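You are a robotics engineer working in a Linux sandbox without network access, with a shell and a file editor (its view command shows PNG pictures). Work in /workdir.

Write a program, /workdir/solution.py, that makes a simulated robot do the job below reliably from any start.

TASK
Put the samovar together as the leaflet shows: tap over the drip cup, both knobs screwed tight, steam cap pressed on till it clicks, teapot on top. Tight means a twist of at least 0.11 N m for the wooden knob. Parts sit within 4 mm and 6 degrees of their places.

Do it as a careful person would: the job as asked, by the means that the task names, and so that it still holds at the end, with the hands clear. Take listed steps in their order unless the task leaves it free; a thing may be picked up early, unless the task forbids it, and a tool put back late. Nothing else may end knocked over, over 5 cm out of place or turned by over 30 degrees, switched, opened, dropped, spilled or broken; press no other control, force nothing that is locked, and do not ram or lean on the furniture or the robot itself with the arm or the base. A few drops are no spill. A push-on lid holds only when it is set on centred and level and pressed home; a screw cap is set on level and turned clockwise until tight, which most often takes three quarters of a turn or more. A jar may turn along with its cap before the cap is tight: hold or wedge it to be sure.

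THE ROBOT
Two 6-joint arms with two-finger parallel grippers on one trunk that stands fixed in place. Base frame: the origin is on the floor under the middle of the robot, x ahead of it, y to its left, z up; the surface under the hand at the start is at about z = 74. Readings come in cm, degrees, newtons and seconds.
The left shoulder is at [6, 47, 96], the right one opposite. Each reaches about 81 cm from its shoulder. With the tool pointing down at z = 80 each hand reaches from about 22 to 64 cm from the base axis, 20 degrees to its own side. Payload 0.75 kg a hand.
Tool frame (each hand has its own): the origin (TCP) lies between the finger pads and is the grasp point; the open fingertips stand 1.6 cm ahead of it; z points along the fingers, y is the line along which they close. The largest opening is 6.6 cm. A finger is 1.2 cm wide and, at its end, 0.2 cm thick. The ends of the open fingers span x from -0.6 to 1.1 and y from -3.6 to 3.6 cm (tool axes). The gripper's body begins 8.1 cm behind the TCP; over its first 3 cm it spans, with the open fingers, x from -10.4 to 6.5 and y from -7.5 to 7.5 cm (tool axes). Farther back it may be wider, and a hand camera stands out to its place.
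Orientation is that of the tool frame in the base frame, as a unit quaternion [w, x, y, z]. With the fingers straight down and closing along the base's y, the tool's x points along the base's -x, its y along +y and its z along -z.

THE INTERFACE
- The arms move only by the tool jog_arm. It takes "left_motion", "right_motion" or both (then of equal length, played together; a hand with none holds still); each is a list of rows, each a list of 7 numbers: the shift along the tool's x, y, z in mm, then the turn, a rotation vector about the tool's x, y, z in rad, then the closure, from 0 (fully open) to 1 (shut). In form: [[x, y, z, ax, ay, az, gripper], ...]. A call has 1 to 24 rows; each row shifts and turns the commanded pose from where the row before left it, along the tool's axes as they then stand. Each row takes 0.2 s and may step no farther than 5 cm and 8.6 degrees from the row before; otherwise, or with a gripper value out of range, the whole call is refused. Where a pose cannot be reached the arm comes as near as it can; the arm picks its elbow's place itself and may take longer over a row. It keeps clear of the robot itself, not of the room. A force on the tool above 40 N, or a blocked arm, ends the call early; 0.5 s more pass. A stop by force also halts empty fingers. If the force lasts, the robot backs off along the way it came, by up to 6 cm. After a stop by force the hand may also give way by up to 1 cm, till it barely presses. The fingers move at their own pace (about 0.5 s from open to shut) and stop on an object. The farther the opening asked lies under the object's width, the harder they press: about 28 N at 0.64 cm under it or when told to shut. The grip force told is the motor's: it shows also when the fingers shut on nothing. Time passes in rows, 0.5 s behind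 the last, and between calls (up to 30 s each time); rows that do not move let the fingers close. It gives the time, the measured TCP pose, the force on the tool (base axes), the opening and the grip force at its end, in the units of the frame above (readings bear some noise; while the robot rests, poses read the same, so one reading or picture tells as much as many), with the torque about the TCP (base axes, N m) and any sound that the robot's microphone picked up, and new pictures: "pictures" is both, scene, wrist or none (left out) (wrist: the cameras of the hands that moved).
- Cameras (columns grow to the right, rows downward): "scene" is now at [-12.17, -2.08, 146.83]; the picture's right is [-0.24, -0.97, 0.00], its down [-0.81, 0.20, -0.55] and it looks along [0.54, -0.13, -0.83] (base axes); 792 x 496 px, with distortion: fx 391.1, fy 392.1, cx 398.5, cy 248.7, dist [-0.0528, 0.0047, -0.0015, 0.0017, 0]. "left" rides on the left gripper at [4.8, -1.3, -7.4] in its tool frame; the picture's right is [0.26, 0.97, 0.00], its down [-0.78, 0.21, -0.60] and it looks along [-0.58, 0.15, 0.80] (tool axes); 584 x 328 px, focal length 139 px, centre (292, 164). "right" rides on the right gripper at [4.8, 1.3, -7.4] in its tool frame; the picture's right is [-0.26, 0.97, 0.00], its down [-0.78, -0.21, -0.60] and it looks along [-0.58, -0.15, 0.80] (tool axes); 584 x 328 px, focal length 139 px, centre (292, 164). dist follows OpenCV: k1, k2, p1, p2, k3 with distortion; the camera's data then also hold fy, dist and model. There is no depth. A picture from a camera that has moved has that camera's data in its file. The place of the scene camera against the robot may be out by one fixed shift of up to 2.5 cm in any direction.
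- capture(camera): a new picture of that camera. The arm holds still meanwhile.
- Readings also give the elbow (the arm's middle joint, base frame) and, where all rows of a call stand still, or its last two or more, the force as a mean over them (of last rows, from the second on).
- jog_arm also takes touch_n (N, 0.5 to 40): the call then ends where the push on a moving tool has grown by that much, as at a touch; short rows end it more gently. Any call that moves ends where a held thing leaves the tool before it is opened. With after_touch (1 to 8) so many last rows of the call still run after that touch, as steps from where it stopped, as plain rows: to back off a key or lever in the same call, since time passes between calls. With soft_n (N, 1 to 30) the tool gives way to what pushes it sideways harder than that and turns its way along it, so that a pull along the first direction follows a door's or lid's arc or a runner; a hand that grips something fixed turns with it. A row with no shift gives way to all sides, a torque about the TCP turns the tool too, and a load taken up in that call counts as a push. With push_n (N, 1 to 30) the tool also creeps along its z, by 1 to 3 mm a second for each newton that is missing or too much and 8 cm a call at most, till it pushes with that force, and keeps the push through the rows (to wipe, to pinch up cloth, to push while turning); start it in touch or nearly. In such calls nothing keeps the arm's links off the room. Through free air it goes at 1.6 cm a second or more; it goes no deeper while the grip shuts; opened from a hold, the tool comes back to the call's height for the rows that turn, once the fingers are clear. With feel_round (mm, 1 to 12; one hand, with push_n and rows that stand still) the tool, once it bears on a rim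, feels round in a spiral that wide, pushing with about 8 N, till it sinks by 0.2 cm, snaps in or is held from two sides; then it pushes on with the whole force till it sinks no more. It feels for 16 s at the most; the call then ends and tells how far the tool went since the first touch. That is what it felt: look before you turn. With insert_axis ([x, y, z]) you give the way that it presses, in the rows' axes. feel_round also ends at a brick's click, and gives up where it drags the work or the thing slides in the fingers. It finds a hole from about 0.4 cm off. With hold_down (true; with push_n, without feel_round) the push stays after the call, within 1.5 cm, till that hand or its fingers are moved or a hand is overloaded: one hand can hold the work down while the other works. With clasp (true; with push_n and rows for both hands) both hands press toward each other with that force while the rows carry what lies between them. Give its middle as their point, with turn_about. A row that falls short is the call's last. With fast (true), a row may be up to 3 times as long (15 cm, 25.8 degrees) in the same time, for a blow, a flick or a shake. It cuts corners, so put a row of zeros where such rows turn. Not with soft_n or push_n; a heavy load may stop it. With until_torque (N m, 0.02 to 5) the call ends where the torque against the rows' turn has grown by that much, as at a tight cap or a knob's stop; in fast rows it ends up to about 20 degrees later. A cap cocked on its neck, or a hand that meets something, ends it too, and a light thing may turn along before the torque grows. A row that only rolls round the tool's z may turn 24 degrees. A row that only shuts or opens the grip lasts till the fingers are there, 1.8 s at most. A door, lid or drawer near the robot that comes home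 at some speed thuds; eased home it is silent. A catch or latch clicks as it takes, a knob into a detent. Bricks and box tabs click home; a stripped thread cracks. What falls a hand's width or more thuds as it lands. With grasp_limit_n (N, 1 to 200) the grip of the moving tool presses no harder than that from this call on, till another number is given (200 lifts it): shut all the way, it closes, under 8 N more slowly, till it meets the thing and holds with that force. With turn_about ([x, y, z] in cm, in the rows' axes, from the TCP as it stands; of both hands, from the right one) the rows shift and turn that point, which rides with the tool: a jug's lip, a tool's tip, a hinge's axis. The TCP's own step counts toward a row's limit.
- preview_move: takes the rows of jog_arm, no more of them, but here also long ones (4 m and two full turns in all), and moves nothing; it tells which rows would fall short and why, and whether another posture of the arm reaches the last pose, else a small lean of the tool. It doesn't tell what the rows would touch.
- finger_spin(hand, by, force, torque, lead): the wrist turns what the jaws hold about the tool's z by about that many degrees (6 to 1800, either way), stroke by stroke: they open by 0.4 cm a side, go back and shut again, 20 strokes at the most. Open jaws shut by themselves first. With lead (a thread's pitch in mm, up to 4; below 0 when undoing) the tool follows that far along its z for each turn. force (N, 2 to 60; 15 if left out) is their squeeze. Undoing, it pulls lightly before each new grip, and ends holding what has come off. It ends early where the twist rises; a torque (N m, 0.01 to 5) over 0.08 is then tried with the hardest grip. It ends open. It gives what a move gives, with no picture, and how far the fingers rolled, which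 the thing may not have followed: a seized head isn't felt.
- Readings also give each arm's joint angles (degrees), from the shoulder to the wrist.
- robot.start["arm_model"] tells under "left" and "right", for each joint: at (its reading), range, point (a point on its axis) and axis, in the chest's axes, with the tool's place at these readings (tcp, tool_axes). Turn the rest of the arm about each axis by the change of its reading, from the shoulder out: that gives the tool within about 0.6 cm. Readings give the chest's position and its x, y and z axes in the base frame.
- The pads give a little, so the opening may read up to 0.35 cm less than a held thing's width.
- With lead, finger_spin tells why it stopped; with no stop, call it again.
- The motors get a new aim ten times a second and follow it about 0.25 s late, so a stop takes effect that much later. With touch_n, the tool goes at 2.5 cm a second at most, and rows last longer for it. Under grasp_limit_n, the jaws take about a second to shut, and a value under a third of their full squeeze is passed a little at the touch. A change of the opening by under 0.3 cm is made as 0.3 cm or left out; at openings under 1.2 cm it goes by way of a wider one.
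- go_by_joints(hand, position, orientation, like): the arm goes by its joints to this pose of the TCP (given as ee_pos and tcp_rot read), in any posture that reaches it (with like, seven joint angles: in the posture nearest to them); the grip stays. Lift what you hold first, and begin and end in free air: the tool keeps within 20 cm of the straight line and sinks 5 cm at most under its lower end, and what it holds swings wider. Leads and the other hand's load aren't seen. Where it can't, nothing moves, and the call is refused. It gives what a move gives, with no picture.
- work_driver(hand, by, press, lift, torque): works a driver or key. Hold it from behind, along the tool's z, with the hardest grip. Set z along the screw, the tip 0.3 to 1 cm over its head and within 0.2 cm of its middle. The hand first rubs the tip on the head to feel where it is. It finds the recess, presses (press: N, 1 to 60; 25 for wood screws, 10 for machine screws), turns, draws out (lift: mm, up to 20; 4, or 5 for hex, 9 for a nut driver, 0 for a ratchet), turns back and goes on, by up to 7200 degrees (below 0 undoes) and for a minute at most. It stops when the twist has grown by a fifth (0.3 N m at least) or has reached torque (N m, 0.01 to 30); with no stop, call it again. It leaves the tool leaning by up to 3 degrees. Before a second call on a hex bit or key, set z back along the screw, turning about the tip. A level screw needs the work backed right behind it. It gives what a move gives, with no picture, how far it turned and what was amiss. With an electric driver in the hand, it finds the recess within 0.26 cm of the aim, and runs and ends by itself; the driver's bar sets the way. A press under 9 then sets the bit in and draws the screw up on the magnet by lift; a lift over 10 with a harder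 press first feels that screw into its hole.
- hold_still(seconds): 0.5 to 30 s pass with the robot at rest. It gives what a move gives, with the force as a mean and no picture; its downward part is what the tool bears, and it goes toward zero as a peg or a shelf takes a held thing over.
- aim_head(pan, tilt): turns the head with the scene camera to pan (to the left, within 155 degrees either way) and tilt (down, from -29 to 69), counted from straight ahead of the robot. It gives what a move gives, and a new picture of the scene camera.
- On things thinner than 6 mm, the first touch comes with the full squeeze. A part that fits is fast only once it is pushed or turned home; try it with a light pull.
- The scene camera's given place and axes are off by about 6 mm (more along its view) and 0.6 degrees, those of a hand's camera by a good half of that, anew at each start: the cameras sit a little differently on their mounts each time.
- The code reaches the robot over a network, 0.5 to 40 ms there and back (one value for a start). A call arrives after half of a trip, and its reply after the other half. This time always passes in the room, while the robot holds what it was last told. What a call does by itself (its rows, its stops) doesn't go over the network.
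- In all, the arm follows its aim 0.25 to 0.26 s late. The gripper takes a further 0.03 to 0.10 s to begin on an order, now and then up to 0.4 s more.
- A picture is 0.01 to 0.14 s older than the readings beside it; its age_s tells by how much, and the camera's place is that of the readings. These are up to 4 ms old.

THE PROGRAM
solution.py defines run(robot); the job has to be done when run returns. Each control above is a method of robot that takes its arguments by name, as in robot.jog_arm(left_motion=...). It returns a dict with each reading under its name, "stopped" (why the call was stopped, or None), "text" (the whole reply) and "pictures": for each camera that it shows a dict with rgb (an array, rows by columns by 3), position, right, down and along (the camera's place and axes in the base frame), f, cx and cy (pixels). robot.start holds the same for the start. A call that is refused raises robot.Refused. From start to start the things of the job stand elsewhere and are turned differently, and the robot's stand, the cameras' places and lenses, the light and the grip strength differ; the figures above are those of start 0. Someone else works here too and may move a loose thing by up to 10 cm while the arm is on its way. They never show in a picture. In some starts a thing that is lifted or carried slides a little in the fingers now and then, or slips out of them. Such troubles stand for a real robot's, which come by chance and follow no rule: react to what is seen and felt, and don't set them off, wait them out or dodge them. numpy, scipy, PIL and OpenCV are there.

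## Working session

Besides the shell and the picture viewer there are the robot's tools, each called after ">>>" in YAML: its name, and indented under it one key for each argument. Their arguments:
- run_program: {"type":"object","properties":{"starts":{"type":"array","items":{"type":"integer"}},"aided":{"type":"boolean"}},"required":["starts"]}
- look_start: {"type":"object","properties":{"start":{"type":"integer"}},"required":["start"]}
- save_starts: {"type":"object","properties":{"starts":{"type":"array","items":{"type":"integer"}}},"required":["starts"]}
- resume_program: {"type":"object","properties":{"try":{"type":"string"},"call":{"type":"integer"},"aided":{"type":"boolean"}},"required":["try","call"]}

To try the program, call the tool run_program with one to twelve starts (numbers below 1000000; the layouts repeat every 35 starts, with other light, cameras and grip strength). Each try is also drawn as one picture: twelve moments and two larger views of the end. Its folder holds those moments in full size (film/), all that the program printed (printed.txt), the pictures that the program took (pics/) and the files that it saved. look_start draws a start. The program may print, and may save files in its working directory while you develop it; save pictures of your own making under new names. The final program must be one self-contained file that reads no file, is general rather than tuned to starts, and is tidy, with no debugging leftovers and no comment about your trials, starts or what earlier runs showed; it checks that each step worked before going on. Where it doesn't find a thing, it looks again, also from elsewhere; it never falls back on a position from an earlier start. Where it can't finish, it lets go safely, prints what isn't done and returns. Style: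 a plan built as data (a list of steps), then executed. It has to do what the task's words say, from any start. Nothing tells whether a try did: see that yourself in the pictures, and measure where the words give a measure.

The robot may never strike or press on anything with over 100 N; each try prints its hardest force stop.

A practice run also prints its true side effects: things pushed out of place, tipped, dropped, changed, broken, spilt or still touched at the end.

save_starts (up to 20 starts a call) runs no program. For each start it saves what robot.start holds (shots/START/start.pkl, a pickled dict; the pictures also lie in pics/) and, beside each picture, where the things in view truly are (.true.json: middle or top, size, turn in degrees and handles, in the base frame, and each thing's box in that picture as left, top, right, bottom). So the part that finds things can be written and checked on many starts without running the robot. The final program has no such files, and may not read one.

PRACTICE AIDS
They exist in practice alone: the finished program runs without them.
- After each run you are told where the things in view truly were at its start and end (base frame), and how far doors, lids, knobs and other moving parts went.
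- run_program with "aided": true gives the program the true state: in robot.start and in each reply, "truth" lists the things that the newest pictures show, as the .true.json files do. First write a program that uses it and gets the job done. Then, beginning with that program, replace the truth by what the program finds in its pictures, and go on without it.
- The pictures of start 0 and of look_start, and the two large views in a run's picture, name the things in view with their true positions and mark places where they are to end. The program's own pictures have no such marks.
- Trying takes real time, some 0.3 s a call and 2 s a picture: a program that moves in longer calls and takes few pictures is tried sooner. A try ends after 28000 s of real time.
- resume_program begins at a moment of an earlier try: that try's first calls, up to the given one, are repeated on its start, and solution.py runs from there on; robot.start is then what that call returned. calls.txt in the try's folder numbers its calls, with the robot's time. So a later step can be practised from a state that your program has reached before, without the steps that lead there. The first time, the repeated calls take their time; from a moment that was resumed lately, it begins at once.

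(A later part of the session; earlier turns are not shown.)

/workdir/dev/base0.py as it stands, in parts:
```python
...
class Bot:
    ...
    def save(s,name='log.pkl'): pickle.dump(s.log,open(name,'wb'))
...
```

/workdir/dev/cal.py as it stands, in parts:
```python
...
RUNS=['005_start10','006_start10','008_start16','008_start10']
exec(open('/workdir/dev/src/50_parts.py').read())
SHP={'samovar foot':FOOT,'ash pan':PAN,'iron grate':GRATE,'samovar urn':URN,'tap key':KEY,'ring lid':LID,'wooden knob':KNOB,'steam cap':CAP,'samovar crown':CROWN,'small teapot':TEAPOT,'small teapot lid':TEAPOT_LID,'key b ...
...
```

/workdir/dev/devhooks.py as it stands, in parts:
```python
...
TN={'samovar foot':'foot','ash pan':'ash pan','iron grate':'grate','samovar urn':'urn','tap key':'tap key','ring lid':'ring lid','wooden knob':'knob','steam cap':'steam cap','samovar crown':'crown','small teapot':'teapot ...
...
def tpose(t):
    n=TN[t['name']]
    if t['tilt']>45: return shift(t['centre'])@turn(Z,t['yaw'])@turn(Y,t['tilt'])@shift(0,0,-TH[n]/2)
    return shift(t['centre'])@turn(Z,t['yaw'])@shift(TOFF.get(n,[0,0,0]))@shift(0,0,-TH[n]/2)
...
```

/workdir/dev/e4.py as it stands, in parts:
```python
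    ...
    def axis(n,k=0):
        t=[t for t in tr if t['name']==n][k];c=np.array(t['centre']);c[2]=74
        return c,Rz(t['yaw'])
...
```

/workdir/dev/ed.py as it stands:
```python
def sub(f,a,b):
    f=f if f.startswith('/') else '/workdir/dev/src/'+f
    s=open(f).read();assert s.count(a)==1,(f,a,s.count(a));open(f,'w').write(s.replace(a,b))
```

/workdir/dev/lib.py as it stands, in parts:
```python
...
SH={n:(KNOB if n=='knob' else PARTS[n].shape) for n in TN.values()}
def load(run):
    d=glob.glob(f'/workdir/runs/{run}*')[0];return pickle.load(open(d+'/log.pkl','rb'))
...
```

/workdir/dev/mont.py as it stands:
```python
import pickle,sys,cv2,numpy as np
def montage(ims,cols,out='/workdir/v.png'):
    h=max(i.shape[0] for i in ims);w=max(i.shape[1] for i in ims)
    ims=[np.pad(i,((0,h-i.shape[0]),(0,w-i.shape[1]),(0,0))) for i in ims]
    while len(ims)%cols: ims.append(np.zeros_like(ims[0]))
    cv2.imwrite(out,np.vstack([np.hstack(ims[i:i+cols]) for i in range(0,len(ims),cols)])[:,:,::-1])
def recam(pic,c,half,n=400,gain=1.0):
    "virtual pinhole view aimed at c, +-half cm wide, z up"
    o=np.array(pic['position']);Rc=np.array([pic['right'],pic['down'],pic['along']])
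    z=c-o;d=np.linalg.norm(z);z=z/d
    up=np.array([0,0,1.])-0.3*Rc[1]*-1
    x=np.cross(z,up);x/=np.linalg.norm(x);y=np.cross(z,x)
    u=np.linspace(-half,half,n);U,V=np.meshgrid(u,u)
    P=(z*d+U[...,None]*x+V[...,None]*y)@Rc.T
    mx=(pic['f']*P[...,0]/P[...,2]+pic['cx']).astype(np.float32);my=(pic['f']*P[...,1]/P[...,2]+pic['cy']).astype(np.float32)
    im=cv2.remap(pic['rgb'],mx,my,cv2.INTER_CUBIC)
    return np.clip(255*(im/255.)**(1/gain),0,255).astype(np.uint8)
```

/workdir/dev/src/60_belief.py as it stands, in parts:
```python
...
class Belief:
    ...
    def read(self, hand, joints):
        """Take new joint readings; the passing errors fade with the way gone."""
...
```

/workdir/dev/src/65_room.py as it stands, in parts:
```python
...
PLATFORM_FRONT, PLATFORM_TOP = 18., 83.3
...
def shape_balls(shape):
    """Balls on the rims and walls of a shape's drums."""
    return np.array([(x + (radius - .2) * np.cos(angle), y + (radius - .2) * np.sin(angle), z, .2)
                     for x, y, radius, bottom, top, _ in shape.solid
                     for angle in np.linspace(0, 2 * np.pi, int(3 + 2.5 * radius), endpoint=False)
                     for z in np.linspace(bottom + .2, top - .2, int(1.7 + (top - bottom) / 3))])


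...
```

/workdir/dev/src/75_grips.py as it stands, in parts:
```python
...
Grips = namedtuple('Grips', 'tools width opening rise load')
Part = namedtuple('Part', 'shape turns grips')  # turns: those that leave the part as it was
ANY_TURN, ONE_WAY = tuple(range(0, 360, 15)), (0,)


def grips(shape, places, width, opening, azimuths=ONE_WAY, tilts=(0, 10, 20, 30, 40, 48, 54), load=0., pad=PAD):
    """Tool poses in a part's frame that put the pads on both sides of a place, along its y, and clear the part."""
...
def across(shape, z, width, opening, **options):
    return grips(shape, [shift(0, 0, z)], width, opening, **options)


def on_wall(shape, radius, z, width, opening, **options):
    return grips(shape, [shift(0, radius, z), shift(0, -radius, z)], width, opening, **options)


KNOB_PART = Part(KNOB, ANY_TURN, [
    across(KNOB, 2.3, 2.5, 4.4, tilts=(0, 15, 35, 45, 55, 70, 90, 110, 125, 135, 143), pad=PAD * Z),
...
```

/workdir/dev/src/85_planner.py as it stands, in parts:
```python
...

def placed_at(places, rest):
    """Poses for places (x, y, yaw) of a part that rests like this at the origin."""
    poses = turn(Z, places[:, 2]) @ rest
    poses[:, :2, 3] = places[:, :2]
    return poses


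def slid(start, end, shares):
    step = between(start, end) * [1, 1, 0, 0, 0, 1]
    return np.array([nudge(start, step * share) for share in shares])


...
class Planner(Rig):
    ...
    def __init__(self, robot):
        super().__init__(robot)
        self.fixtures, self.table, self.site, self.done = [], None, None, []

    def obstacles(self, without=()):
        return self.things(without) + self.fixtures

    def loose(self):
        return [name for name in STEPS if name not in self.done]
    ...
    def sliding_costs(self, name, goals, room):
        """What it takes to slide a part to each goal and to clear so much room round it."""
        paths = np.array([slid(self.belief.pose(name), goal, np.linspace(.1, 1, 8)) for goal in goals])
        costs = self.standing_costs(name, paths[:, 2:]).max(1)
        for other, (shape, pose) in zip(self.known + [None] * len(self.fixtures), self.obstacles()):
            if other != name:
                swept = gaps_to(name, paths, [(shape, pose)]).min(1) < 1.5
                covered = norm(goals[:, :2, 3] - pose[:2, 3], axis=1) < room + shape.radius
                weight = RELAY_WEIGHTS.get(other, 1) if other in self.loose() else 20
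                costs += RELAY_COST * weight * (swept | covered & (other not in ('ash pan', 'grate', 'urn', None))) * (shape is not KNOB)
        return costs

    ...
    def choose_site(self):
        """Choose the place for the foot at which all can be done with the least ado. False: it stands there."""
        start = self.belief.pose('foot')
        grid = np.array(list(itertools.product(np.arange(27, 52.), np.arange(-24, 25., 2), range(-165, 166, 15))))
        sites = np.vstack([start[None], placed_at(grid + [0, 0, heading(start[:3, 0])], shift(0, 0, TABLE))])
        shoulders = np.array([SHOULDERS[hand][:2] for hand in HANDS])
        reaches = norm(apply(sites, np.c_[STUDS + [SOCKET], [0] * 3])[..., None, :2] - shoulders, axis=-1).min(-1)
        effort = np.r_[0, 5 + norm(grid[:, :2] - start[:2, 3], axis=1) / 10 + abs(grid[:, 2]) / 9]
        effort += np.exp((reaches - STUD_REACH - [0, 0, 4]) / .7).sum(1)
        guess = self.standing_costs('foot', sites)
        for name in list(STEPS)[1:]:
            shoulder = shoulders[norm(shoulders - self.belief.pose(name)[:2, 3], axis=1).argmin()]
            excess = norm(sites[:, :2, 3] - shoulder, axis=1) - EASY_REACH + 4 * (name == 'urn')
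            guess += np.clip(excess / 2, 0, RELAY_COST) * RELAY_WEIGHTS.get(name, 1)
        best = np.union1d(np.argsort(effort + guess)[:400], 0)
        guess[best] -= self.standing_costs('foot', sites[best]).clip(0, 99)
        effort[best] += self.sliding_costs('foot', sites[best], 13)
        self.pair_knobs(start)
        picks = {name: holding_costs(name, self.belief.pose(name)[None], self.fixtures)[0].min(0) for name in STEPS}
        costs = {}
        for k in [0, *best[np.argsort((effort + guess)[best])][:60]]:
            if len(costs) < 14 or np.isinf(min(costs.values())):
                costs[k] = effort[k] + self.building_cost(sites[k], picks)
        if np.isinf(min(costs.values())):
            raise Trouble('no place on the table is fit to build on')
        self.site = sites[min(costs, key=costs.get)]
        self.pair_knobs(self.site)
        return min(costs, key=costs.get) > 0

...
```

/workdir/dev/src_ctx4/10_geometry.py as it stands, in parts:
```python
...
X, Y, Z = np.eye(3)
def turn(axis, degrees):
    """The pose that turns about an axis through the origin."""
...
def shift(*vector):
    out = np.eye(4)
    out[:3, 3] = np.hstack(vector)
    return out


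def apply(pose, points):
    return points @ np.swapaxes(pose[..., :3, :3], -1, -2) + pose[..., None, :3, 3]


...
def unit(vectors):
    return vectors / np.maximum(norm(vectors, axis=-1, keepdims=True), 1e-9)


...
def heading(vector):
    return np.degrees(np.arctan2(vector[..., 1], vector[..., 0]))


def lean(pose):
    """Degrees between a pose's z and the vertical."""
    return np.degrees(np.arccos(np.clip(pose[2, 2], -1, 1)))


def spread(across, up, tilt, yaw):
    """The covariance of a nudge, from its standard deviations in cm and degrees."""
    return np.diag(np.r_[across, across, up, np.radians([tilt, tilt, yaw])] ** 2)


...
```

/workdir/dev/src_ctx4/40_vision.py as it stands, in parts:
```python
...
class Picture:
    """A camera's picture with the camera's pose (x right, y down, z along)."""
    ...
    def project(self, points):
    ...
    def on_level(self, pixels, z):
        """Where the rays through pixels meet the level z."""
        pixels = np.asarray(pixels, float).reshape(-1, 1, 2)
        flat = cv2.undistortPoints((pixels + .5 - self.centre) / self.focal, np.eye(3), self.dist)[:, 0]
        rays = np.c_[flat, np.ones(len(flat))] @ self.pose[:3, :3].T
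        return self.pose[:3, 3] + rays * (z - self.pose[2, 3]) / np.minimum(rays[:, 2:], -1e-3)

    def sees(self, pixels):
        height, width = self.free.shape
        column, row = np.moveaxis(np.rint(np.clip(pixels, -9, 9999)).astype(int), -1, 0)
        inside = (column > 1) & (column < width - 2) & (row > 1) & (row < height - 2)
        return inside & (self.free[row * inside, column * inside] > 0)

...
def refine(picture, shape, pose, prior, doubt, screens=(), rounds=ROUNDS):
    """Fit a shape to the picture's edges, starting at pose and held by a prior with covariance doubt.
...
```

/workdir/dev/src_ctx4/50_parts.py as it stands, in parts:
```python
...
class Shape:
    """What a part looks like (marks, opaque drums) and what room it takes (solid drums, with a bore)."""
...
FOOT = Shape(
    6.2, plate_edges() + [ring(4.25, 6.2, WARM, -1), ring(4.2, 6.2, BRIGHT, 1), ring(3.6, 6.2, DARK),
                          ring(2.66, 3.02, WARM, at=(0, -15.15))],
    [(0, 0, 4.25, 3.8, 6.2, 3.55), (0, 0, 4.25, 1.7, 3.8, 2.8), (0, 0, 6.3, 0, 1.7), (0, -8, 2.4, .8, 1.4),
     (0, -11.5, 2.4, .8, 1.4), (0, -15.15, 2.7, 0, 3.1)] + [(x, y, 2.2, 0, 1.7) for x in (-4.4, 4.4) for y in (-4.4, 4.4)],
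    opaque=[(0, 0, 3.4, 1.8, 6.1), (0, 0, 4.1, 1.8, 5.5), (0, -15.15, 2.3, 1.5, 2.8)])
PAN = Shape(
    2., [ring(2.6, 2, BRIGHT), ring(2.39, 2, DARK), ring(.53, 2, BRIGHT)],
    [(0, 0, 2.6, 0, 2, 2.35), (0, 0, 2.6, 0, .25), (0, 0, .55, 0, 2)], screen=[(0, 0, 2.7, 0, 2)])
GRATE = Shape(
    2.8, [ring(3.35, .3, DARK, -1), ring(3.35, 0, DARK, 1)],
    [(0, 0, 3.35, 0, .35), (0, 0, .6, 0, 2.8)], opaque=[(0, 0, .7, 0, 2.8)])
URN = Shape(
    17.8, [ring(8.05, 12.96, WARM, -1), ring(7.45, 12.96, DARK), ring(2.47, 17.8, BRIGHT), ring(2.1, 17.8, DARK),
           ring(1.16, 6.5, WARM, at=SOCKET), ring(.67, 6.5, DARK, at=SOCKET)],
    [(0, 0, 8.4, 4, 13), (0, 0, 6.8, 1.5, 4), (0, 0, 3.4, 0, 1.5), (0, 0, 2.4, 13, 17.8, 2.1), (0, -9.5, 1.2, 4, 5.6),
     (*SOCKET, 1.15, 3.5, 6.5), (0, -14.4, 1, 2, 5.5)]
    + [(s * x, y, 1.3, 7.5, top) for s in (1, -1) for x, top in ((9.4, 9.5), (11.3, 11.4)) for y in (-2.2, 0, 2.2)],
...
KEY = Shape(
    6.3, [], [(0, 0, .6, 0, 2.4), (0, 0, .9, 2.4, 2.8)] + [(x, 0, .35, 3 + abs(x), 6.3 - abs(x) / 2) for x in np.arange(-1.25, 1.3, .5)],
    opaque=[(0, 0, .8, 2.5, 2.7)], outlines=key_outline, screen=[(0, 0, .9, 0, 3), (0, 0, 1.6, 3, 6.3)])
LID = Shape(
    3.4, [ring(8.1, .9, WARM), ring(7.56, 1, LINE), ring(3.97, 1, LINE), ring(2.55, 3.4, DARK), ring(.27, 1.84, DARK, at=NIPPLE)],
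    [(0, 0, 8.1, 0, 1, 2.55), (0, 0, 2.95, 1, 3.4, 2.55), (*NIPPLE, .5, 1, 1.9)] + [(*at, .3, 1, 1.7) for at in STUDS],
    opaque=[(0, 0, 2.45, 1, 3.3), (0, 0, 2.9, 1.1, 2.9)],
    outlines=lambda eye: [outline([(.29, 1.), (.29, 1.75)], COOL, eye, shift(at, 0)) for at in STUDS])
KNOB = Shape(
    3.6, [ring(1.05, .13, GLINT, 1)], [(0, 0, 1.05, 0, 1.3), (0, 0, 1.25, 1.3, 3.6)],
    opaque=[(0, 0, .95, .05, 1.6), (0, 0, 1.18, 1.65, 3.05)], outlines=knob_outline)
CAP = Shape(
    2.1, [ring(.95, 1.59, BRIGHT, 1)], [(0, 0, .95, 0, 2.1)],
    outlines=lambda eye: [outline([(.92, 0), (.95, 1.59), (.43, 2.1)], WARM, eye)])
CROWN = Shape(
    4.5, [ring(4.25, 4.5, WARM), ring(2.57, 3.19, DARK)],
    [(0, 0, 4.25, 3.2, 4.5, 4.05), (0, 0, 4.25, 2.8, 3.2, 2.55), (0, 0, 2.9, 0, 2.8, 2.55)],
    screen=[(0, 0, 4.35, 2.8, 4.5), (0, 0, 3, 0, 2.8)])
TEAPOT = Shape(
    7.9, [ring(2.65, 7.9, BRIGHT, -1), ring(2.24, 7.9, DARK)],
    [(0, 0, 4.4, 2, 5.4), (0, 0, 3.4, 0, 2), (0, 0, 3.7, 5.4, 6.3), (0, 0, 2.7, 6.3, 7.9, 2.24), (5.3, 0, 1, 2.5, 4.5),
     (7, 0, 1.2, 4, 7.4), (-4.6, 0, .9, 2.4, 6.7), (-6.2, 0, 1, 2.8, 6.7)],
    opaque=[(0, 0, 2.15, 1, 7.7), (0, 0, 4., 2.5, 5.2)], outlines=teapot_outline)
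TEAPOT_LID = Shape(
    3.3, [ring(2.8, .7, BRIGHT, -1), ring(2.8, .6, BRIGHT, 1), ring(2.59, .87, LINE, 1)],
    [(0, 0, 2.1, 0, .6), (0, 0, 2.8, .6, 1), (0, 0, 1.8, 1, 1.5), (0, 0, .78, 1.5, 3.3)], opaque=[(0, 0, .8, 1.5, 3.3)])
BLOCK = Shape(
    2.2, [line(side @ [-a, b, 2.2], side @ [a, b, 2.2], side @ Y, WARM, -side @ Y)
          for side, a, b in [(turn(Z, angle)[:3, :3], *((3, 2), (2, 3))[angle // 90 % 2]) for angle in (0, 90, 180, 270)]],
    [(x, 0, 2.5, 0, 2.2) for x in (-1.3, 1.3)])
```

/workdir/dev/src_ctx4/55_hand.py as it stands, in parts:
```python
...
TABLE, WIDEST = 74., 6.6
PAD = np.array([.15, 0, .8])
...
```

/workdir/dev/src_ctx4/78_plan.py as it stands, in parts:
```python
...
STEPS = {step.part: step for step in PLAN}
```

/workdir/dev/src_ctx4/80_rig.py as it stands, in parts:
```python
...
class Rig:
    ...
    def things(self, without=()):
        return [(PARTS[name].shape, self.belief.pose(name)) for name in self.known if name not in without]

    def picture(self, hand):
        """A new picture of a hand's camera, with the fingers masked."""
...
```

View /workdir/v.png

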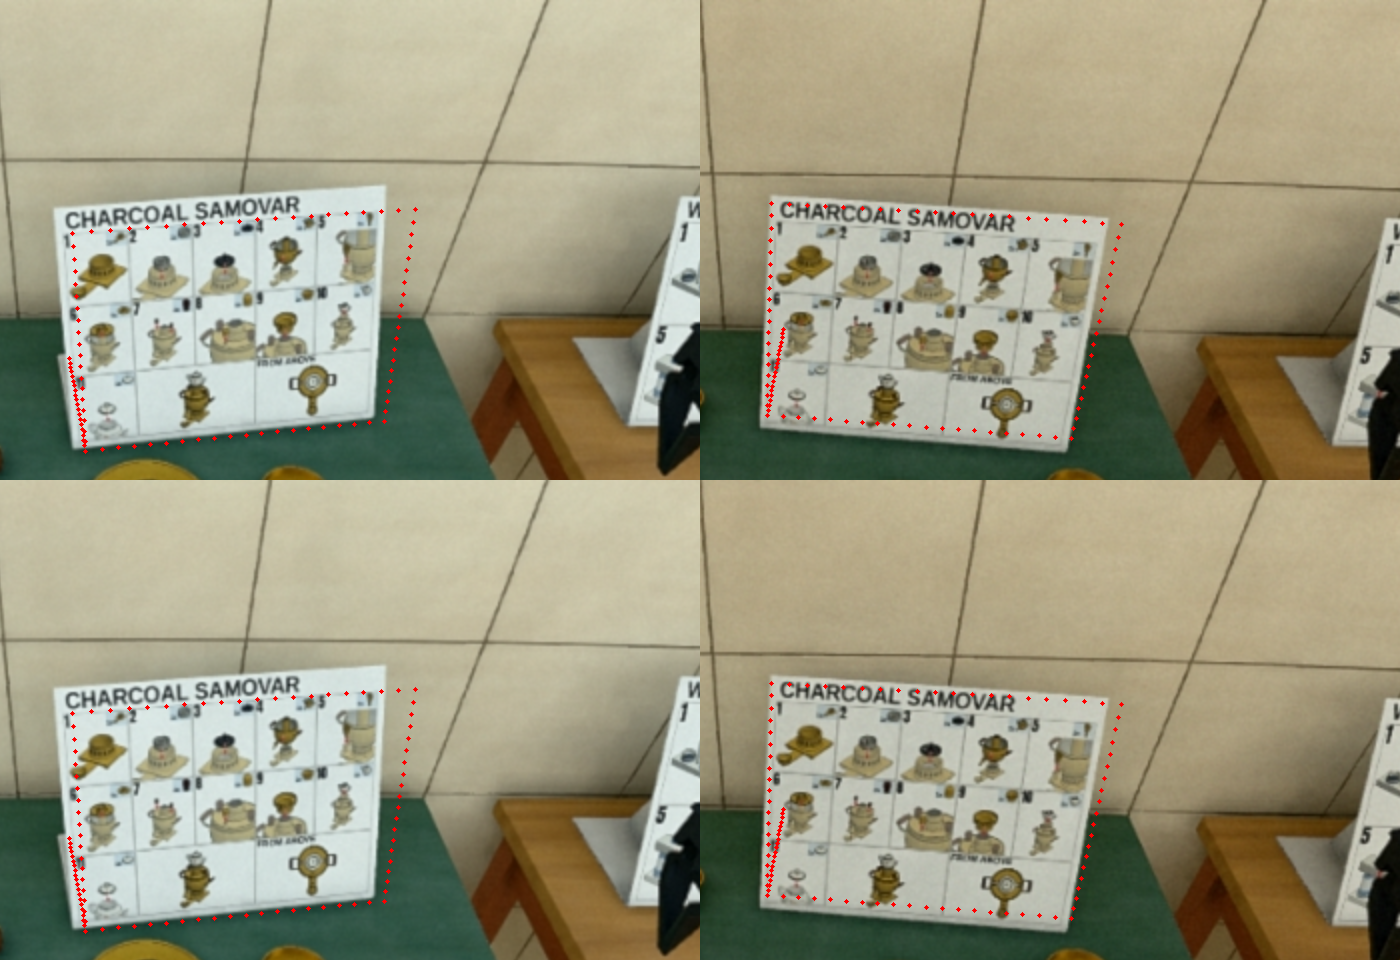

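```bash
cd /workdir/dev; cat > src/77_finder.py <<'EOF'
# ---------------------------------------------------------------- finder

def tones(picture):
    """Masks of a picture by material, judged against the green of the table."""
    rgb = cv2.GaussianBlur(picture.rgb, (0, 0), .6) + 4
    green = (rgb[..., 1] > 1.17 * rgb[..., 0]) & (rgb[..., 1] > rgb[..., 2]) & (picture.free > 0)
    ratio = np.log(rgb / np.median(rgb[green if green.any() else ~green], 0))
    light = ratio[..., 1]
    red, blue = ratio[..., 0] - light, ratio[..., 2] - light
    grey, black = (red > .14) & (red < .6) & (blue > -.05), (light < -.55) & (blue > .06) & (red < .5)
    return {'table': (red < .14) & (abs(blue) < .3) & (light < .4) & ~black, 'black': black,
            'steel': grey & (abs(light) < .6), 'white': grey & (light > .35),
            'brass': (blue < -.45) & (red > .1) & (red < .8 - .3 * (blue + .45)),
            'brown': (red > .5) & (light < -.1) & (blue > -1.2), 'wood': (red > .45) & (light > -.3) & (abs(blue + .45) < .35)}


def pixel_grid(picture):
    return np.indices(picture.free.shape[::-1]).T


def values_at(image, picture, points):
    """An image's values where points show; 0 where they don't."""
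    pixels = picture.project(points)
    shown = picture.sees(pixels)
    column, row = np.moveaxis(np.rint(pixels * shown[..., None]).astype(int), -1, 0)
    return image[row, column] * shown


def hulls(picture, shape, pose, margin=0.):
    """The outlines, in pixels, of a shape's drums that lie ahead of the camera."""
    circle = turn(Z, range(0, 360, 30))[:, :3, 0]
    drums = [apply(pose, np.vstack([circle * (radius + margin) + (x, y, z) for z in (bottom - margin, top + margin)]))
             for x, y, radius, bottom, top, _ in shape.solid]
    drums = [drum[(drum - picture.pose[:3, 3]) @ picture.pose[:3, 2] > 1] for drum in drums]
    return [cv2.convexHull(np.rint(picture.project(drum)).astype(np.int32)) for drum in drums if len(drum)]


def cover(picture, shape, pose):
    """Take a thing that is accounted for out of the picture."""
    for hull in hulls(picture, shape, pose, .3):
        cv2.fillConvexPoly(picture.free, hull, 0)


def likeness(picture, masks, part, pose):
    """How well a part's silhouette is filled with its material and surrounded by table; at most 1."""
    layers = np.zeros((3, *picture.free.shape), np.uint8)
    for layer, margin in zip(layers, (-.1, .15, .8 + part.shape.radius / 15)):
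        for hull in hulls(picture, part.shape, pose, margin):
            cv2.fillConvexPoly(layer, hull, 1)
    left, top, width, height = cv2.boundingRect(layers[2])
    box = np.s_[top:top + height, left:left + width]
    inside, edge, near, free = (image[box] > 0 for image in (*layers, picture.free))
    own, other = masks[part.tone][box], ~masks['table'][box]
    if (inside & free).sum() < .55 * inside.sum() + 5 or not (near & ~edge & free).any():
        return -1.
    return (.6 * own + .4 * other)[inside & free].mean() - (.6 * own + .6 * other)[near & ~edge & free].mean() - .3 * (~free[inside]).mean()


def candidates(picture, masks, part, middle, span):
    """Poses on the table within span of middle at which a part would show in its own colour."""
    shape, found = part.shape, []
    pitch = np.clip(shape.radius / 5, .4, 1)
    places = np.mgrid[-span:span:pitch, -span:span:pitch].reshape(2, -1).T + middle
    places = places[(places[:, 0] > PLATFORM_FRONT - 2) & (places[:, 0] < 85) & (abs(places[:, 1]) < 65)]
    fill = cv2.blur((.7 * masks[part.tone] + .3 * ~masks['table']).astype(np.float32), (3, 3))
    points = shape_balls(shape)[:, :3]
    points = points[::len(points) // 50 + 1]
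    for rest in part.rests:
        centre = apply(rest, shape.height / 2 * Z[None])
        core = centre + np.vstack([np.eye(3), -np.eye(3)]) * min(shape.radius / 2, 4)
        likely = places[values_at(fill, picture, core + np.c_[places, 0 * places[:, 0]][:, None]).mean(1) > .3]
        period = 360 / len(part.turns) if lean(rest) < 1 else 360
        for yaw in np.arange(0, period if period > 15 and shape is not LID else 1, min(80 / shape.radius, 22.5)):
            poses = placed_at(np.c_[likely, np.full(len(likely), yaw)], shift(-centre[0, :2], 0) @ rest)
            found += zip(values_at(fill, picture, apply(poses, points)).mean(1), poses)
    chosen = []
    for merit, pose in sorted(found, key=lambda item: -item[0])[:3000]:
        near = sum(norm(pose[:2, 3] - other[:2, 3]) < shape.radius / 2 + 1 for other in chosen)
        if merit > .35 and near < 14 and len(chosen) < 70:
            chosen.append(pose)
    return chosen


def locate(picture, masks, part, middle, span):
    """The pose on the table at which a part best explains the picture, and how well it does; over 1 is plain."""
    poses = candidates(picture, masks, part, middle, span)
    fits = [(-1., None)]
    for pose in sorted(poses, key=lambda pose: -likeness(picture, masks, part, pose))[:5]:
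        for start in [pose] + [pose @ twin for twin in part.twins]:
            fitted, _, share, _ = refine(picture, part.shape, start, start, spread(1, .1, 1.5, 12))
            fits.append((likeness(picture, masks, part, fitted) + share, fitted))
    return max(fits, key=lambda fit: fit[0])


def locate_leaflet(picture, masks):
    """The leaflet's pose, from the line on which its white face meets the table; None if there is none."""
    poses = placed_at(np.mgrid[55:95., -50:51:2, -135:-44:3].reshape(3, -1).T, shift(0, 0, TABLE))
    along = np.linspace(-20, 20, 14)
    face = apply(poses, np.array([(x, -9.65 + .45 * z, z) for x in along for z in (.5, 3)]))
    front = apply(poses, np.array([(x, -10.6, 0) for x in along] + [(x, -9, 0) for x in (-24, -22.5, 22.5, 24)]))
    merits = values_at(masks['white'], picture, face).mean(1) + values_at(masks['table'], picture, front).mean(1)
    return poses[merits.argmax()] if merits.max() > 1.3 else None


def table_points(picture):
    """Points that span the stretch of table that a picture shows."""
    green = cv2.erode(tones(picture)['table'].astype(np.uint8) * picture.free, np.ones((3, 3)))
    _, labels, sizes, _ = cv2.connectedComponentsWithStats(green)
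    points = picture.on_level(pixel_grid(picture)[labels == 1 + sizes[1:, 4].argmax()][::5], TABLE)[:, :2]
    return points[norm(points - picture.pose[:2, 3], axis=1) < 90]
EOF
python3 - <<'EOF'
from ed import sub
s=open('src/75_grips.py').read()
a=s.index('KNOB_PART = ')
s=s[:a]+'''def end_for_end(shape):
    return shift(0, 0, shape.height) @ turn(X, 180)


KNOB_PART = Part(KNOB, 'brown', ANY_TURN, [
    across(KNOB, 2.3, 2.5, 4.4, tilts=(0, 15, 35, 45, 55, 70, 90, 110, 125, 135, 143), pad=PAD * Z),
    grips(KNOB, [shift(0, 0, 1.8) @ turn(X, side) for side in (90, -90)], 3.6, 5.4, tilts=(0,), pad=.9 * Z)],
    rests=[UPRIGHT, shift(0, 0, TABLE + 1.26) @ turn(Y, 92)])
PARTS = {
    'leaflet': Part(LEAFLET, 'white', ONE_WAY, []),
    'urn': Part(URN, 'brass', ONE_WAY, [across(URN, 15.8, 4.8, WIDEST, azimuths=ANY_TURN, load=6.8)]),
    'foot': Part(FOOT, 'brass', ONE_WAY, [on_wall(FOOT, 3.9, 5.1, .65, 2.6, azimuths=ANY_TURN, load=3.)]),
    'ring lid': Part(LID, 'brass', ONE_WAY, [across(LID, 2.25, 5.9, WIDEST, azimuths=ANY_TURN, load=2.)]),
    'teapot': Part(TEAPOT, 'white', ONE_WAY, [across(TEAPOT, 7.8, 5.3, WIDEST, azimuths=ANY_TURN, load=1.5)]),
    'crown': Part(CROWN, 'brass', ANY_TURN, [on_wall(CROWN, 4.15, 4.3, .25, 2., load=.8)]),
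    'key block': Part(BLOCK, 'wood', (0, 180), []),
    'grate': Part(GRATE, 'black', ANY_TURN, [across(GRATE, 1.7, 1.2, 3., load=.8)]),
    'teapot lid': Part(TEAPOT_LID, 'white', ANY_TURN, [across(TEAPOT_LID, 2.5, 1.56, 3.4)]),
    'ash pan': Part(PAN, 'steel', ANY_TURN, [across(PAN, 1.4, 1.1, 2.4, tilts=(0, 8, 16)), across(PAN, 1.3, 5.2, WIDEST)]),
    'tap key': Part(KEY, 'brass', (0, 180), [across(KEY, 4.6, .54, 2.8)]),
    'first knob': KNOB_PART,
    'second knob': KNOB_PART,
    'steam cap': Part(CAP, 'brass', ANY_TURN, [across(CAP, 1.2, 1.9, 3.8)]),
}
'''
s=s.replace("""Part = namedtuple('Part', 'shape turns grips')  # turns: those that leave the part as it was
ANY_TURN, ONE_WAY = tuple(range(0, 360, 15)), (0,)
""","""ANY_TURN, ONE_WAY, UPRIGHT = tuple(range(0, 360, 15)), (0,), shift(0, 0, TABLE)
# turns: those that leave the part as it was; rests: the ways in which it may lie on the table
Part = namedtuple('Part', 'shape tone turns grips rests', defaults=[[UPRIGHT]])
""")
s=s.replace('''def end_for_end(shape):
    return shift(0, 0, shape.height) @ turn(X, 180)


''','')
open('src/75_grips.py','w').write(s)
sub('77_finder.py',"for start in [pose] + [pose @ twin for twin in part.twins]:","for start in [pose] + twins(part.shape, pose):")
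sub('77_finder.py',"def locate(picture",'''def twins(shape, pose):
    """The poses on the table that look much like this one from afar."""
    middle = pose[:3, 3] + pose[:3, 2] * shape.height / 2
    return [shift(middle) @ turn(Z, 180) @ shift(-middle) @ pose] if shape is TEAPOT or lean(pose) > 45 else []


def locate(picture''')
s=open('src/50_parts.py').read()
s+='''LEAFLET = Shape(
    27., [np.zeros((0, 13))], [(x, y, radius, bottom, top) for y, radius, bottom, top in ((0, 10.5, 0, 9), (1, 7.5, 9, 18), (2, 4.5, 18, 27))
                               for x in np.linspace(radius - 22, 22 - radius, 7)] + [(x, -7, 3.5, 0, 9) for x in (-19, 19)])
'''
open('src/50_parts.py','w').write(s)
s=open('src/85_planner.py').read()
a=s.index('def placed_at');b=s.index('def slid(')
fn=s[a:b];s=s[:a]+s[b:]
s=s.replace("""    def obstacles(self, without=()):
        return self.things(without) + self.fixtures

""","").replace('self.obstacles(','self.things(').replace("self.fixtures, self.table, self.site, self.done = [], None, None, []","self.site, self.done = None, []")
s=s.replace("zip(self.known + [None] * len(self.fixtures), self.things())","zip(self.known, self.things())").replace("self.fixtures","self.things(STEPS)").replace("'urn', None)","'urn', 'leaflet')").replace("shift(0, 0, TABLE)","UPRIGHT")
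open('src/85_planner.py','w').write(s)
open('src/10_geometry.py','a').write('\n\n'+fn.rstrip()+'\n')
s=open('src/90_hands.py').read().replace('self.obstacles(','self.things(');open('src/90_hands.py','w').write(s)
EOF
cat > f4.py <<'EOF'
exec(open('lib.py').read())
import time
def judge(name,pose,T):
    n='knob' if 'knob' in name else name
    c=[tpose(t) for t in T if TN.get(t['name'])==n]
    if not c: return None
    mid=lambda g:g[:3,3]+g[:3,2]*SH[n].height/2
    g=min(c,key=lambda g:norm(mid(g)-mid(pose)));k=2 if lean(g)>45 else 0;per=360 if k else 360/len(PARTS[name].turns)
    dy=(heading(pose[:3,k])-heading(g[:3,k])+per/2)%per-per/2 if per>15 else 0
    return mid(pose)[:2]-mid(g)[:2],dy,abs(lean(pose)-lean(g))
def test(p,T,label,lim=1.):
    t0=time.time();p.free[(p.on_level(pixel_grid(p),PLATFORM_TOP)[:,0]<PLATFORM_FRONT+1).reshape(p.free.shape)]=0
    M=tones(p);o=[];im=p.rgb.astype(np.uint8).copy()
    for name,part in PARTS.items():
        if name=='leaflet':
            pose=locate_leaflet(p,M);m=9 if pose is not None else -1
        else: m,pose=locate(p,M,part,(50,0),66)
        if m>lim:
            for h in hulls(p,part.shape,pose): cv2.polylines(im,[h],True,(255,0,0))
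            cover(p,part.shape,pose)
        if name=='leaflet': continue
        j=pose is not None and judge(name,pose,T)
        bad=not j or norm(j[0])>3.5 or j[2]>20
        o.append(f"{name[-4:]}{m:.2f}"+('!' if bad and m>lim else '-' if bad else '?' if m<=lim else '')+(f"y{j[1]:.0f}" if not bad and abs(j[1])>12 and name!='ring lid' else ''))
    print(label,*o,f'{time.time()-t0:.0f}s',flush=True);return im
if __name__=='__main__':
    ims=[]
    for n in [int(a) for a in sys.argv[1:]] or (35,40,43,49,53,54,59,64,66,67):
        L,V=load(f'022_start{n}');r=L[2][2];ims.append(test(Picture(r['pictures']['scene']),r['truth'],n,.85)[90:400,50:750])
    from PIL import Image
    ims+=[ims[0]*0]*(len(ims)%2);Image.fromarray(np.vstack([np.hstack(ims[i:i+2]) for i in range(0,len(ims),2)])).save('/workdir/v.png')
EOF
python3 f4.py
```

```text
35 urn1.19y-54 foot1.64  lid1.42 apot1.27 rown1.66 lock1.74 rate1.17  lid1.62  pan1.38  key1.51 knob0.57- knob0.57-  cap1.35 7s
40 urn1.14y54 foot1.71  lid1.46 apot1.18 rown1.80 lock1.71 rate1.43  lid1.68  pan1.39  key1.70 knob1.63 knob1.61  cap1.63 6s
43 urn1.35 foot1.66  lid1.32 apot1.17 rown1.73 lock0.35- rate-1.00-  lid1.65  pan1.30  key1.62 knob0.39- knob0.39-  cap1.49 7s
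49 urn1.24y55 foot1.69  lid1.39 apot1.28 rown1.76 lock0.28- rate1.82  lid0.30-  pan1.36  key-0.08- knob0.58- knob0.58-  cap0.25- 8s
53 urn1.19y98 foot1.63  lid1.48 apot1.25 rown1.69 lock1.21y-90 rate-1.00-  lid1.61  pan1.39  key1.68 knob0.57- knob0.57-  cap1.59 7s
54 urn1.22y52 foot1.65  lid1.51 apot1.34 rown1.67 lock0.32- rate-1.00-  lid1.63  pan1.42  key0.09- knob0.51- knob0.51-  cap0.07- 8s
59 urn1.21y48 foot1.71  lid1.52 apot0.33- rown1.72 lock0.29- rate-1.00-  lid0.58-  pan1.39  key-0.09- knob0.56- knob0.56-  cap0.06- 9s
64 urn1.35 foot1.68  lid1.39 apot1.18 rown1.73 lock0.29- rate-1.00-  lid0.39-  pan1.45  key1.61 knob1.69 knob1.65  cap1.49 6s
66 urn1.47 foot1.61  lid1.38 apot1.23 rown0.31- lock-0.07- rate-1.00-  lid1.63  pan0.70?  key0.91! knob1.62 knob1.14!  cap0.78- 9s
67 urn1.45 foot1.71  lid1.57 apot1.32 rown1.69 lock0.34- rate-1.00-  lid1.58  pan1.37  key1.62 knob0.62- knob0.62-  cap0.45- 8s
```

```bash
cd /workdir/dev; cat > f5.py <<'EOF'
exec(open('lib.py').read())
COL={'table':(0,90,0),'black':(0,0,160),'steel':(0,200,200),'white':(255,255,255),'brass':(230,200,0),'brown':(200,0,0),'wood':(255,0,255)}
def paint(p):
    M=tones(p);im=np.full(p.rgb.shape,60,np.uint8)
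    for k,c in COL.items(): im[M[k]]=c
    return im
if __name__=='__main__':
    ims=[]
    for n in [int(a) for a in sys.argv[1:]]:
        L,V=load(f'022_start{n}');r=L[2][2];p=Picture(r['pictures']['scene'])
        a=p.rgb.astype(np.uint8).copy();k=(p.on_level(pixel_grid(p),PLATFORM_TOP)[:,0]<PLATFORM_FRONT+1).reshape(p.free.shape);b=paint(p);b[k]//=2
        ims.append(np.hstack([a[130:420,50:750],b[130:420,50:750]]))
    from PIL import Image
    Image.fromarray(np.vstack(ims)).save('/workdir/v.png')
EOF
python3 f5.py 43 49 66 67
```

```text
(no output)
```

View /workdir/v.png

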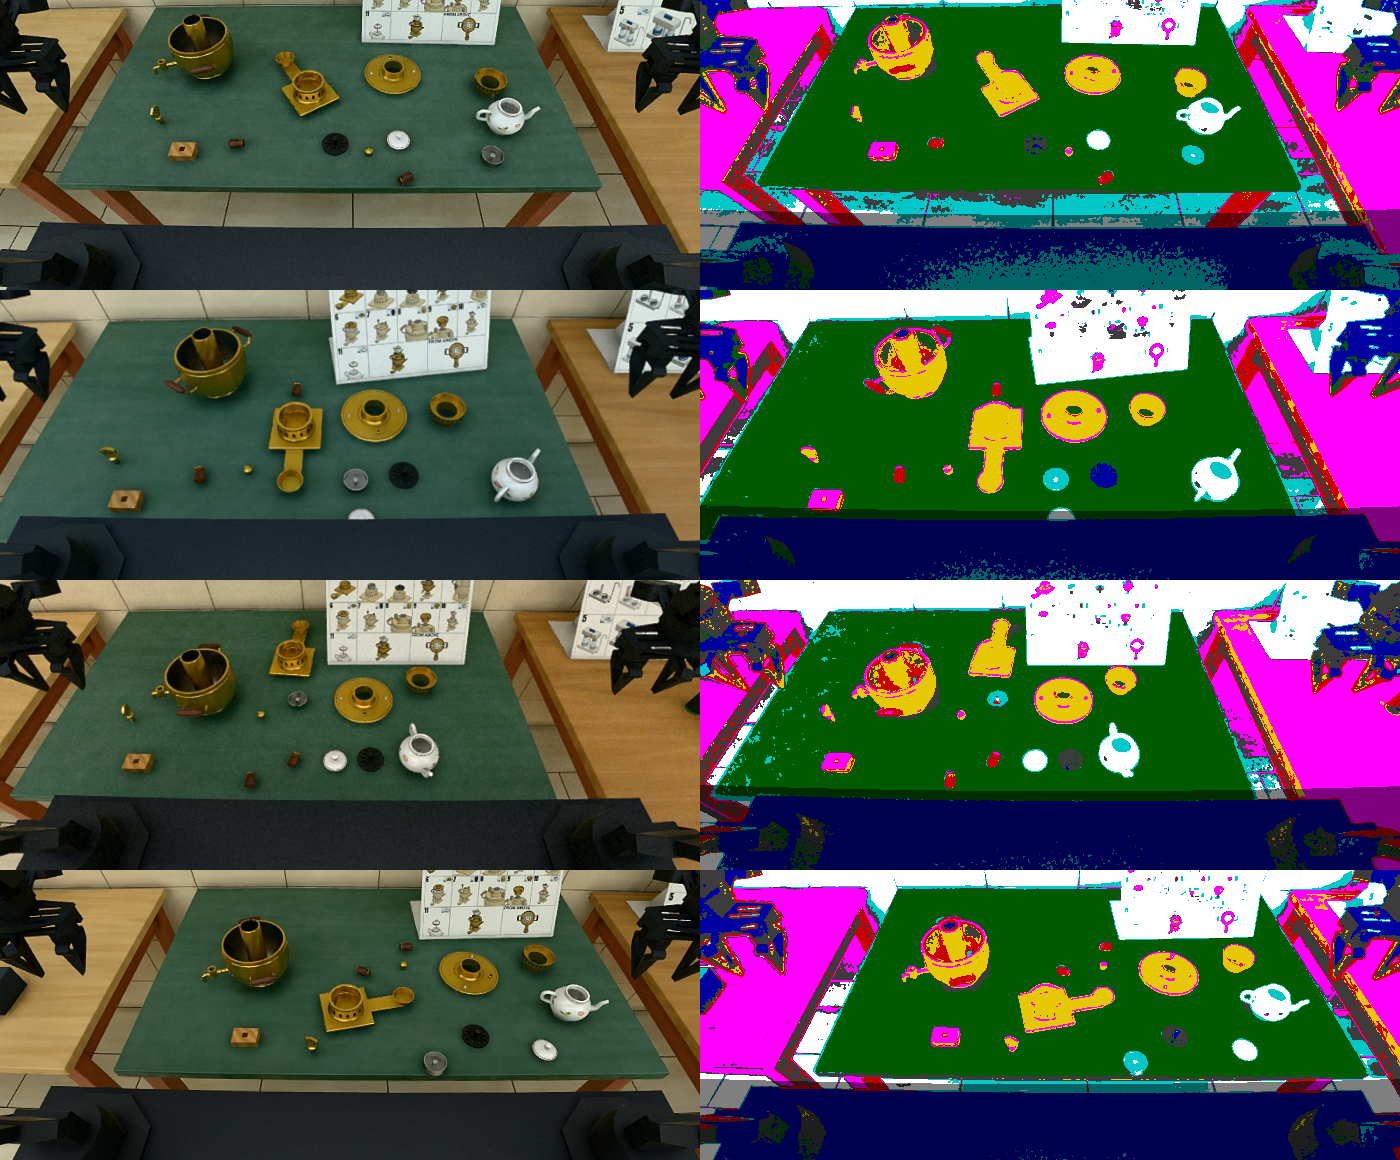

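```bash
cd /workdir/dev; python3 - <<'EOF'
from ed import sub
f='77_finder.py'
sub(f,"(light < -.55) & (blue > .06) & (red < .5)","(light < -.55) & (blue > -.25) & (red + blue > .1) & (red < .5)")
sub(f,"""    return {'table': (red < .14) & (abs(blue) < .3) & (light < .4) & ~black, 'black': black,
""","""    table = (red < .14) & (abs(blue) < .3) & (light < .4) & ~black & (picture.free > 0)
    _, labels, sizes, _ = cv2.connectedComponentsWithStats(cv2.erode(table.astype(np.uint8), np.ones((3, 3))))
    stretch = np.isin(labels, 1 + np.flatnonzero(sizes[1:, 4] > sizes[1:, 4].max(initial=0) / 6)).astype(np.uint8)
    if stretch.any():
        cv2.fillConvexPoly(stretch, cv2.convexHull(cv2.findNonZero(stretch)), 1)
    return {'table': table, 'stretch': stretch, 'black': black,
""")
sub(f,'''"""Masks of a picture by material, judged against the green of the table."""''','''"""Masks of a picture by material, judged against the green of the table, and the stretch that the table covers."""''')
sub(f,"""    fill = cv2.blur(""","""    places = places[values_at(cv2.dilate(masks['stretch'], np.ones((7, 7))), picture, np.c_[places, [TABLE] * len(places)]) > 0]
    fill = cv2.blur(""")
s=open('src/'+f).read()
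a=s.index('def locate(');b=s.index('def locate_leaflet')
s=s[:a]+'''def locate(picture, masks, part, middle, span):
    """How well a part on the table explains the picture at best (over 1 is plain), and its pose."""
    def fit(start):
        pose, _, share, _ = refine(picture, part.shape, start, start, spread(1, .1, 1.5, 12))
        return likeness(picture, masks, part, pose) + share, pose

    poses = sorted(candidates(picture, masks, part, middle, span), key=lambda pose: -likeness(picture, masks, part, pose))
    fits = [fit(pose) for pose in poses[:4]]
    merit, pose = max(fits, key=lambda fit: fit[0], default=(-1., None))
    if merit > .5 and (part.turns != ANY_TURN or lean(pose) > 45):
        fits += [fit(swung(part.shape, pose, yaw)) for yaw in np.arange(0, 360, 15 if part.shape.radius > 6 else 30)]
    return max(fits, key=lambda fit: fit[0], default=(-1., None))


'''+s[b:]
a=s.index('def twins(');b=s.index('def locate(')
s=s[:a]+'''def swung(shape, pose, yaw):
    """A pose turned about the vertical through the middle of the shape's axis."""
    middle = pose[:3, 3] + pose[:3, 2] * shape.height / 2
    return shift(middle) @ turn(Z, yaw) @ shift(-middle) @ pose


'''+s[b:]
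a=s.index('def table_points')
s=s[:a].rstrip()+'\n'
open('src/'+f,'w').write(s)
sub('../f4.py',"PLATFORM_FRONT+1","PLATFORM_FRONT")
sub('../f5.py',"PLATFORM_FRONT+1","PLATFORM_FRONT")
EOF
python3 f4.py
```

```text
35 urn1.41 foot1.65  lid1.56 apot1.28 rown1.66 lock1.75 rate1.39  lid1.53  pan1.38  key1.52 knob0.62- knob0.62-  cap1.34 7s
40 urn1.26 foot1.71  lid1.63 apot1.18 rown1.80 lock1.71 rate1.69  lid1.68  pan1.39  key1.70 knob1.61 knob1.66  cap1.63 7s
43 urn1.36 foot1.66  lid1.45 apot1.17 rown1.73 lock1.75 rate1.55  lid1.65  pan1.30  key1.62 knob0.69- knob0.69-  cap1.49 7s
49 urn1.41 foot1.68  lid1.55 apot1.30 rown1.76 lock1.72 rate1.66  lid0.34-  pan1.36  key1.64 knob1.15! knob0.62-  cap1.46 7s
53 urn1.33y175 foot1.64  lid1.66 apot1.25 rown1.69 lock1.71 rate1.45  lid1.54  pan1.39  key1.51 knob0.90! knob0.65-  cap1.59 7s
54 urn1.40 foot1.66  lid1.55 apot1.34 rown1.67 lock1.73 rate1.58  lid1.63  pan1.42  key1.50 knob1.31! knob0.63-  cap1.49 7s
59 urn1.38 foot1.71  lid1.56 apot0.24- rown1.72 lock1.75 rate-1.00-  lid1.59  pan1.39  key1.50 knob1.51 knob0.55-  cap1.31 7s
64 urn1.36 foot1.68  lid1.54 apot1.20 rown1.73 lock1.65 rate1.75  lid1.39  pan1.32  key1.61 knob1.29! knob1.70  cap1.49 8s
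66 urn1.47 foot1.61  lid1.52 apot1.23 rown1.76 lock1.73 rate1.65  lid1.63  pan1.24  key1.55 knob1.62 knob1.58  cap1.55 7s
67 urn1.45 foot1.71  lid1.57 apot1.33 rown1.69 lock1.73 rate1.67  lid1.58  pan1.37  key1.61 knob0.66- knob0.66-  cap1.44 7s
```

```bash
cd /workdir/dev; cat views.py; python3 - <<'EOF'
exec(open('lib.py').read())
L,V=load('021');C=[v for v in V if v[1]=='urn' and v[6]]
ims=[]
for v in C:
    i,name,cam,cp,pose=v[:5];h=cam.split()[0];r=L[i-1][2];p=Picture(r['pictures'][h],cp)
    c=apply(pose,np.array([[0,-12,4.5]]))[0];o=cp[:3,3];d=norm(c-o)
    if d>26 or not p.sees(p.project(c)): continue
    z=unit(c-o);x=unit(np.cross(Z,z))*-1;y=np.cross(z,x);n=330;half=6;u=np.linspace(-half,half,n);U,W=np.meshgrid(u,u)
    im=cv2.remap(p.rgb,p.project(c+U[...,None]*x+W[...,None]*y).astype(np.float32),None,cv2.INTER_CUBIC).clip(0,255).astype(np.uint8)
    pts=[(0,yy,zz) for yy in range(-16,-7) for zz in (2,3,4,5,6)]
    for Q,q in zip(apply(pose,np.array(pts,float))-o,pts):
        uv=(np.array([Q@x,Q@y])/(Q@z)*d/half+1)*(n-1)/2;cv2.circle(im,tuple(np.rint(uv).astype(int)),1 if q[2]!=5 else 2,(255,0,0) if q[1]!=-12 else (0,0,255),-1)
    cv2.putText(im,f'{i} {apply(inv(pose),o[None])[0].round()}',(2,12),0,.45,(255,255,255));ims.append(im)
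print(len(ims));ims=ims[::max(1,len(ims)//8)][:8];ims+=[ims[0]*0]*(8-len(ims))
from PIL import Image
Image.fromarray(np.vstack([np.hstack(ims[:4]),np.hstack(ims[4:])])).save('/workdir/v.png')
EOF
```

```text
# views.py RUN call[:name] ... : raw picture (call) or overlay (call:name)
exec(open('lib.py').read())
L,V=load(sys.argv[1]);ims=[]
for a in sys.argv[2:]:
    i,_,n=a.partition(':');i=int(i)
    vs=[v for v in V if v[0]==i and (not n or v[1].startswith(n) or v[1].endswith(n))]
    r=L[i-1][2];h=vs[0][2].split()[0] if vs else list(r['pictures'])[0]
    if not n:
        im=r['pictures'][h]['rgb'];im=np.clip(255*(im/255.)**.75,0,255).astype(np.uint8);ims+=[cv2.resize(im[:300,0:300],(300,300)),im[:300,284:584]] if h!='scene' else [im[100:400,100:400],im[100:400,400:700]];continue
    _,name,camera,cp,pose,others,good,share=vs[-1];p=Picture(r['pictures'][h],cp)
    if h!='scene':
        M=mounts(V,0);mask(p,cp@inv(M[h]),r[h+'_width'])
    im=overlay(p,PARTS[name].shape,pose,300,[(PARTS[n].shape,g) for n,g in others]);cv2.putText(im,f'{i} {name} {share:.2f}',(2,12),0,.45,(255,255,255));ims.append(im)
montage(ims,4)
8
```

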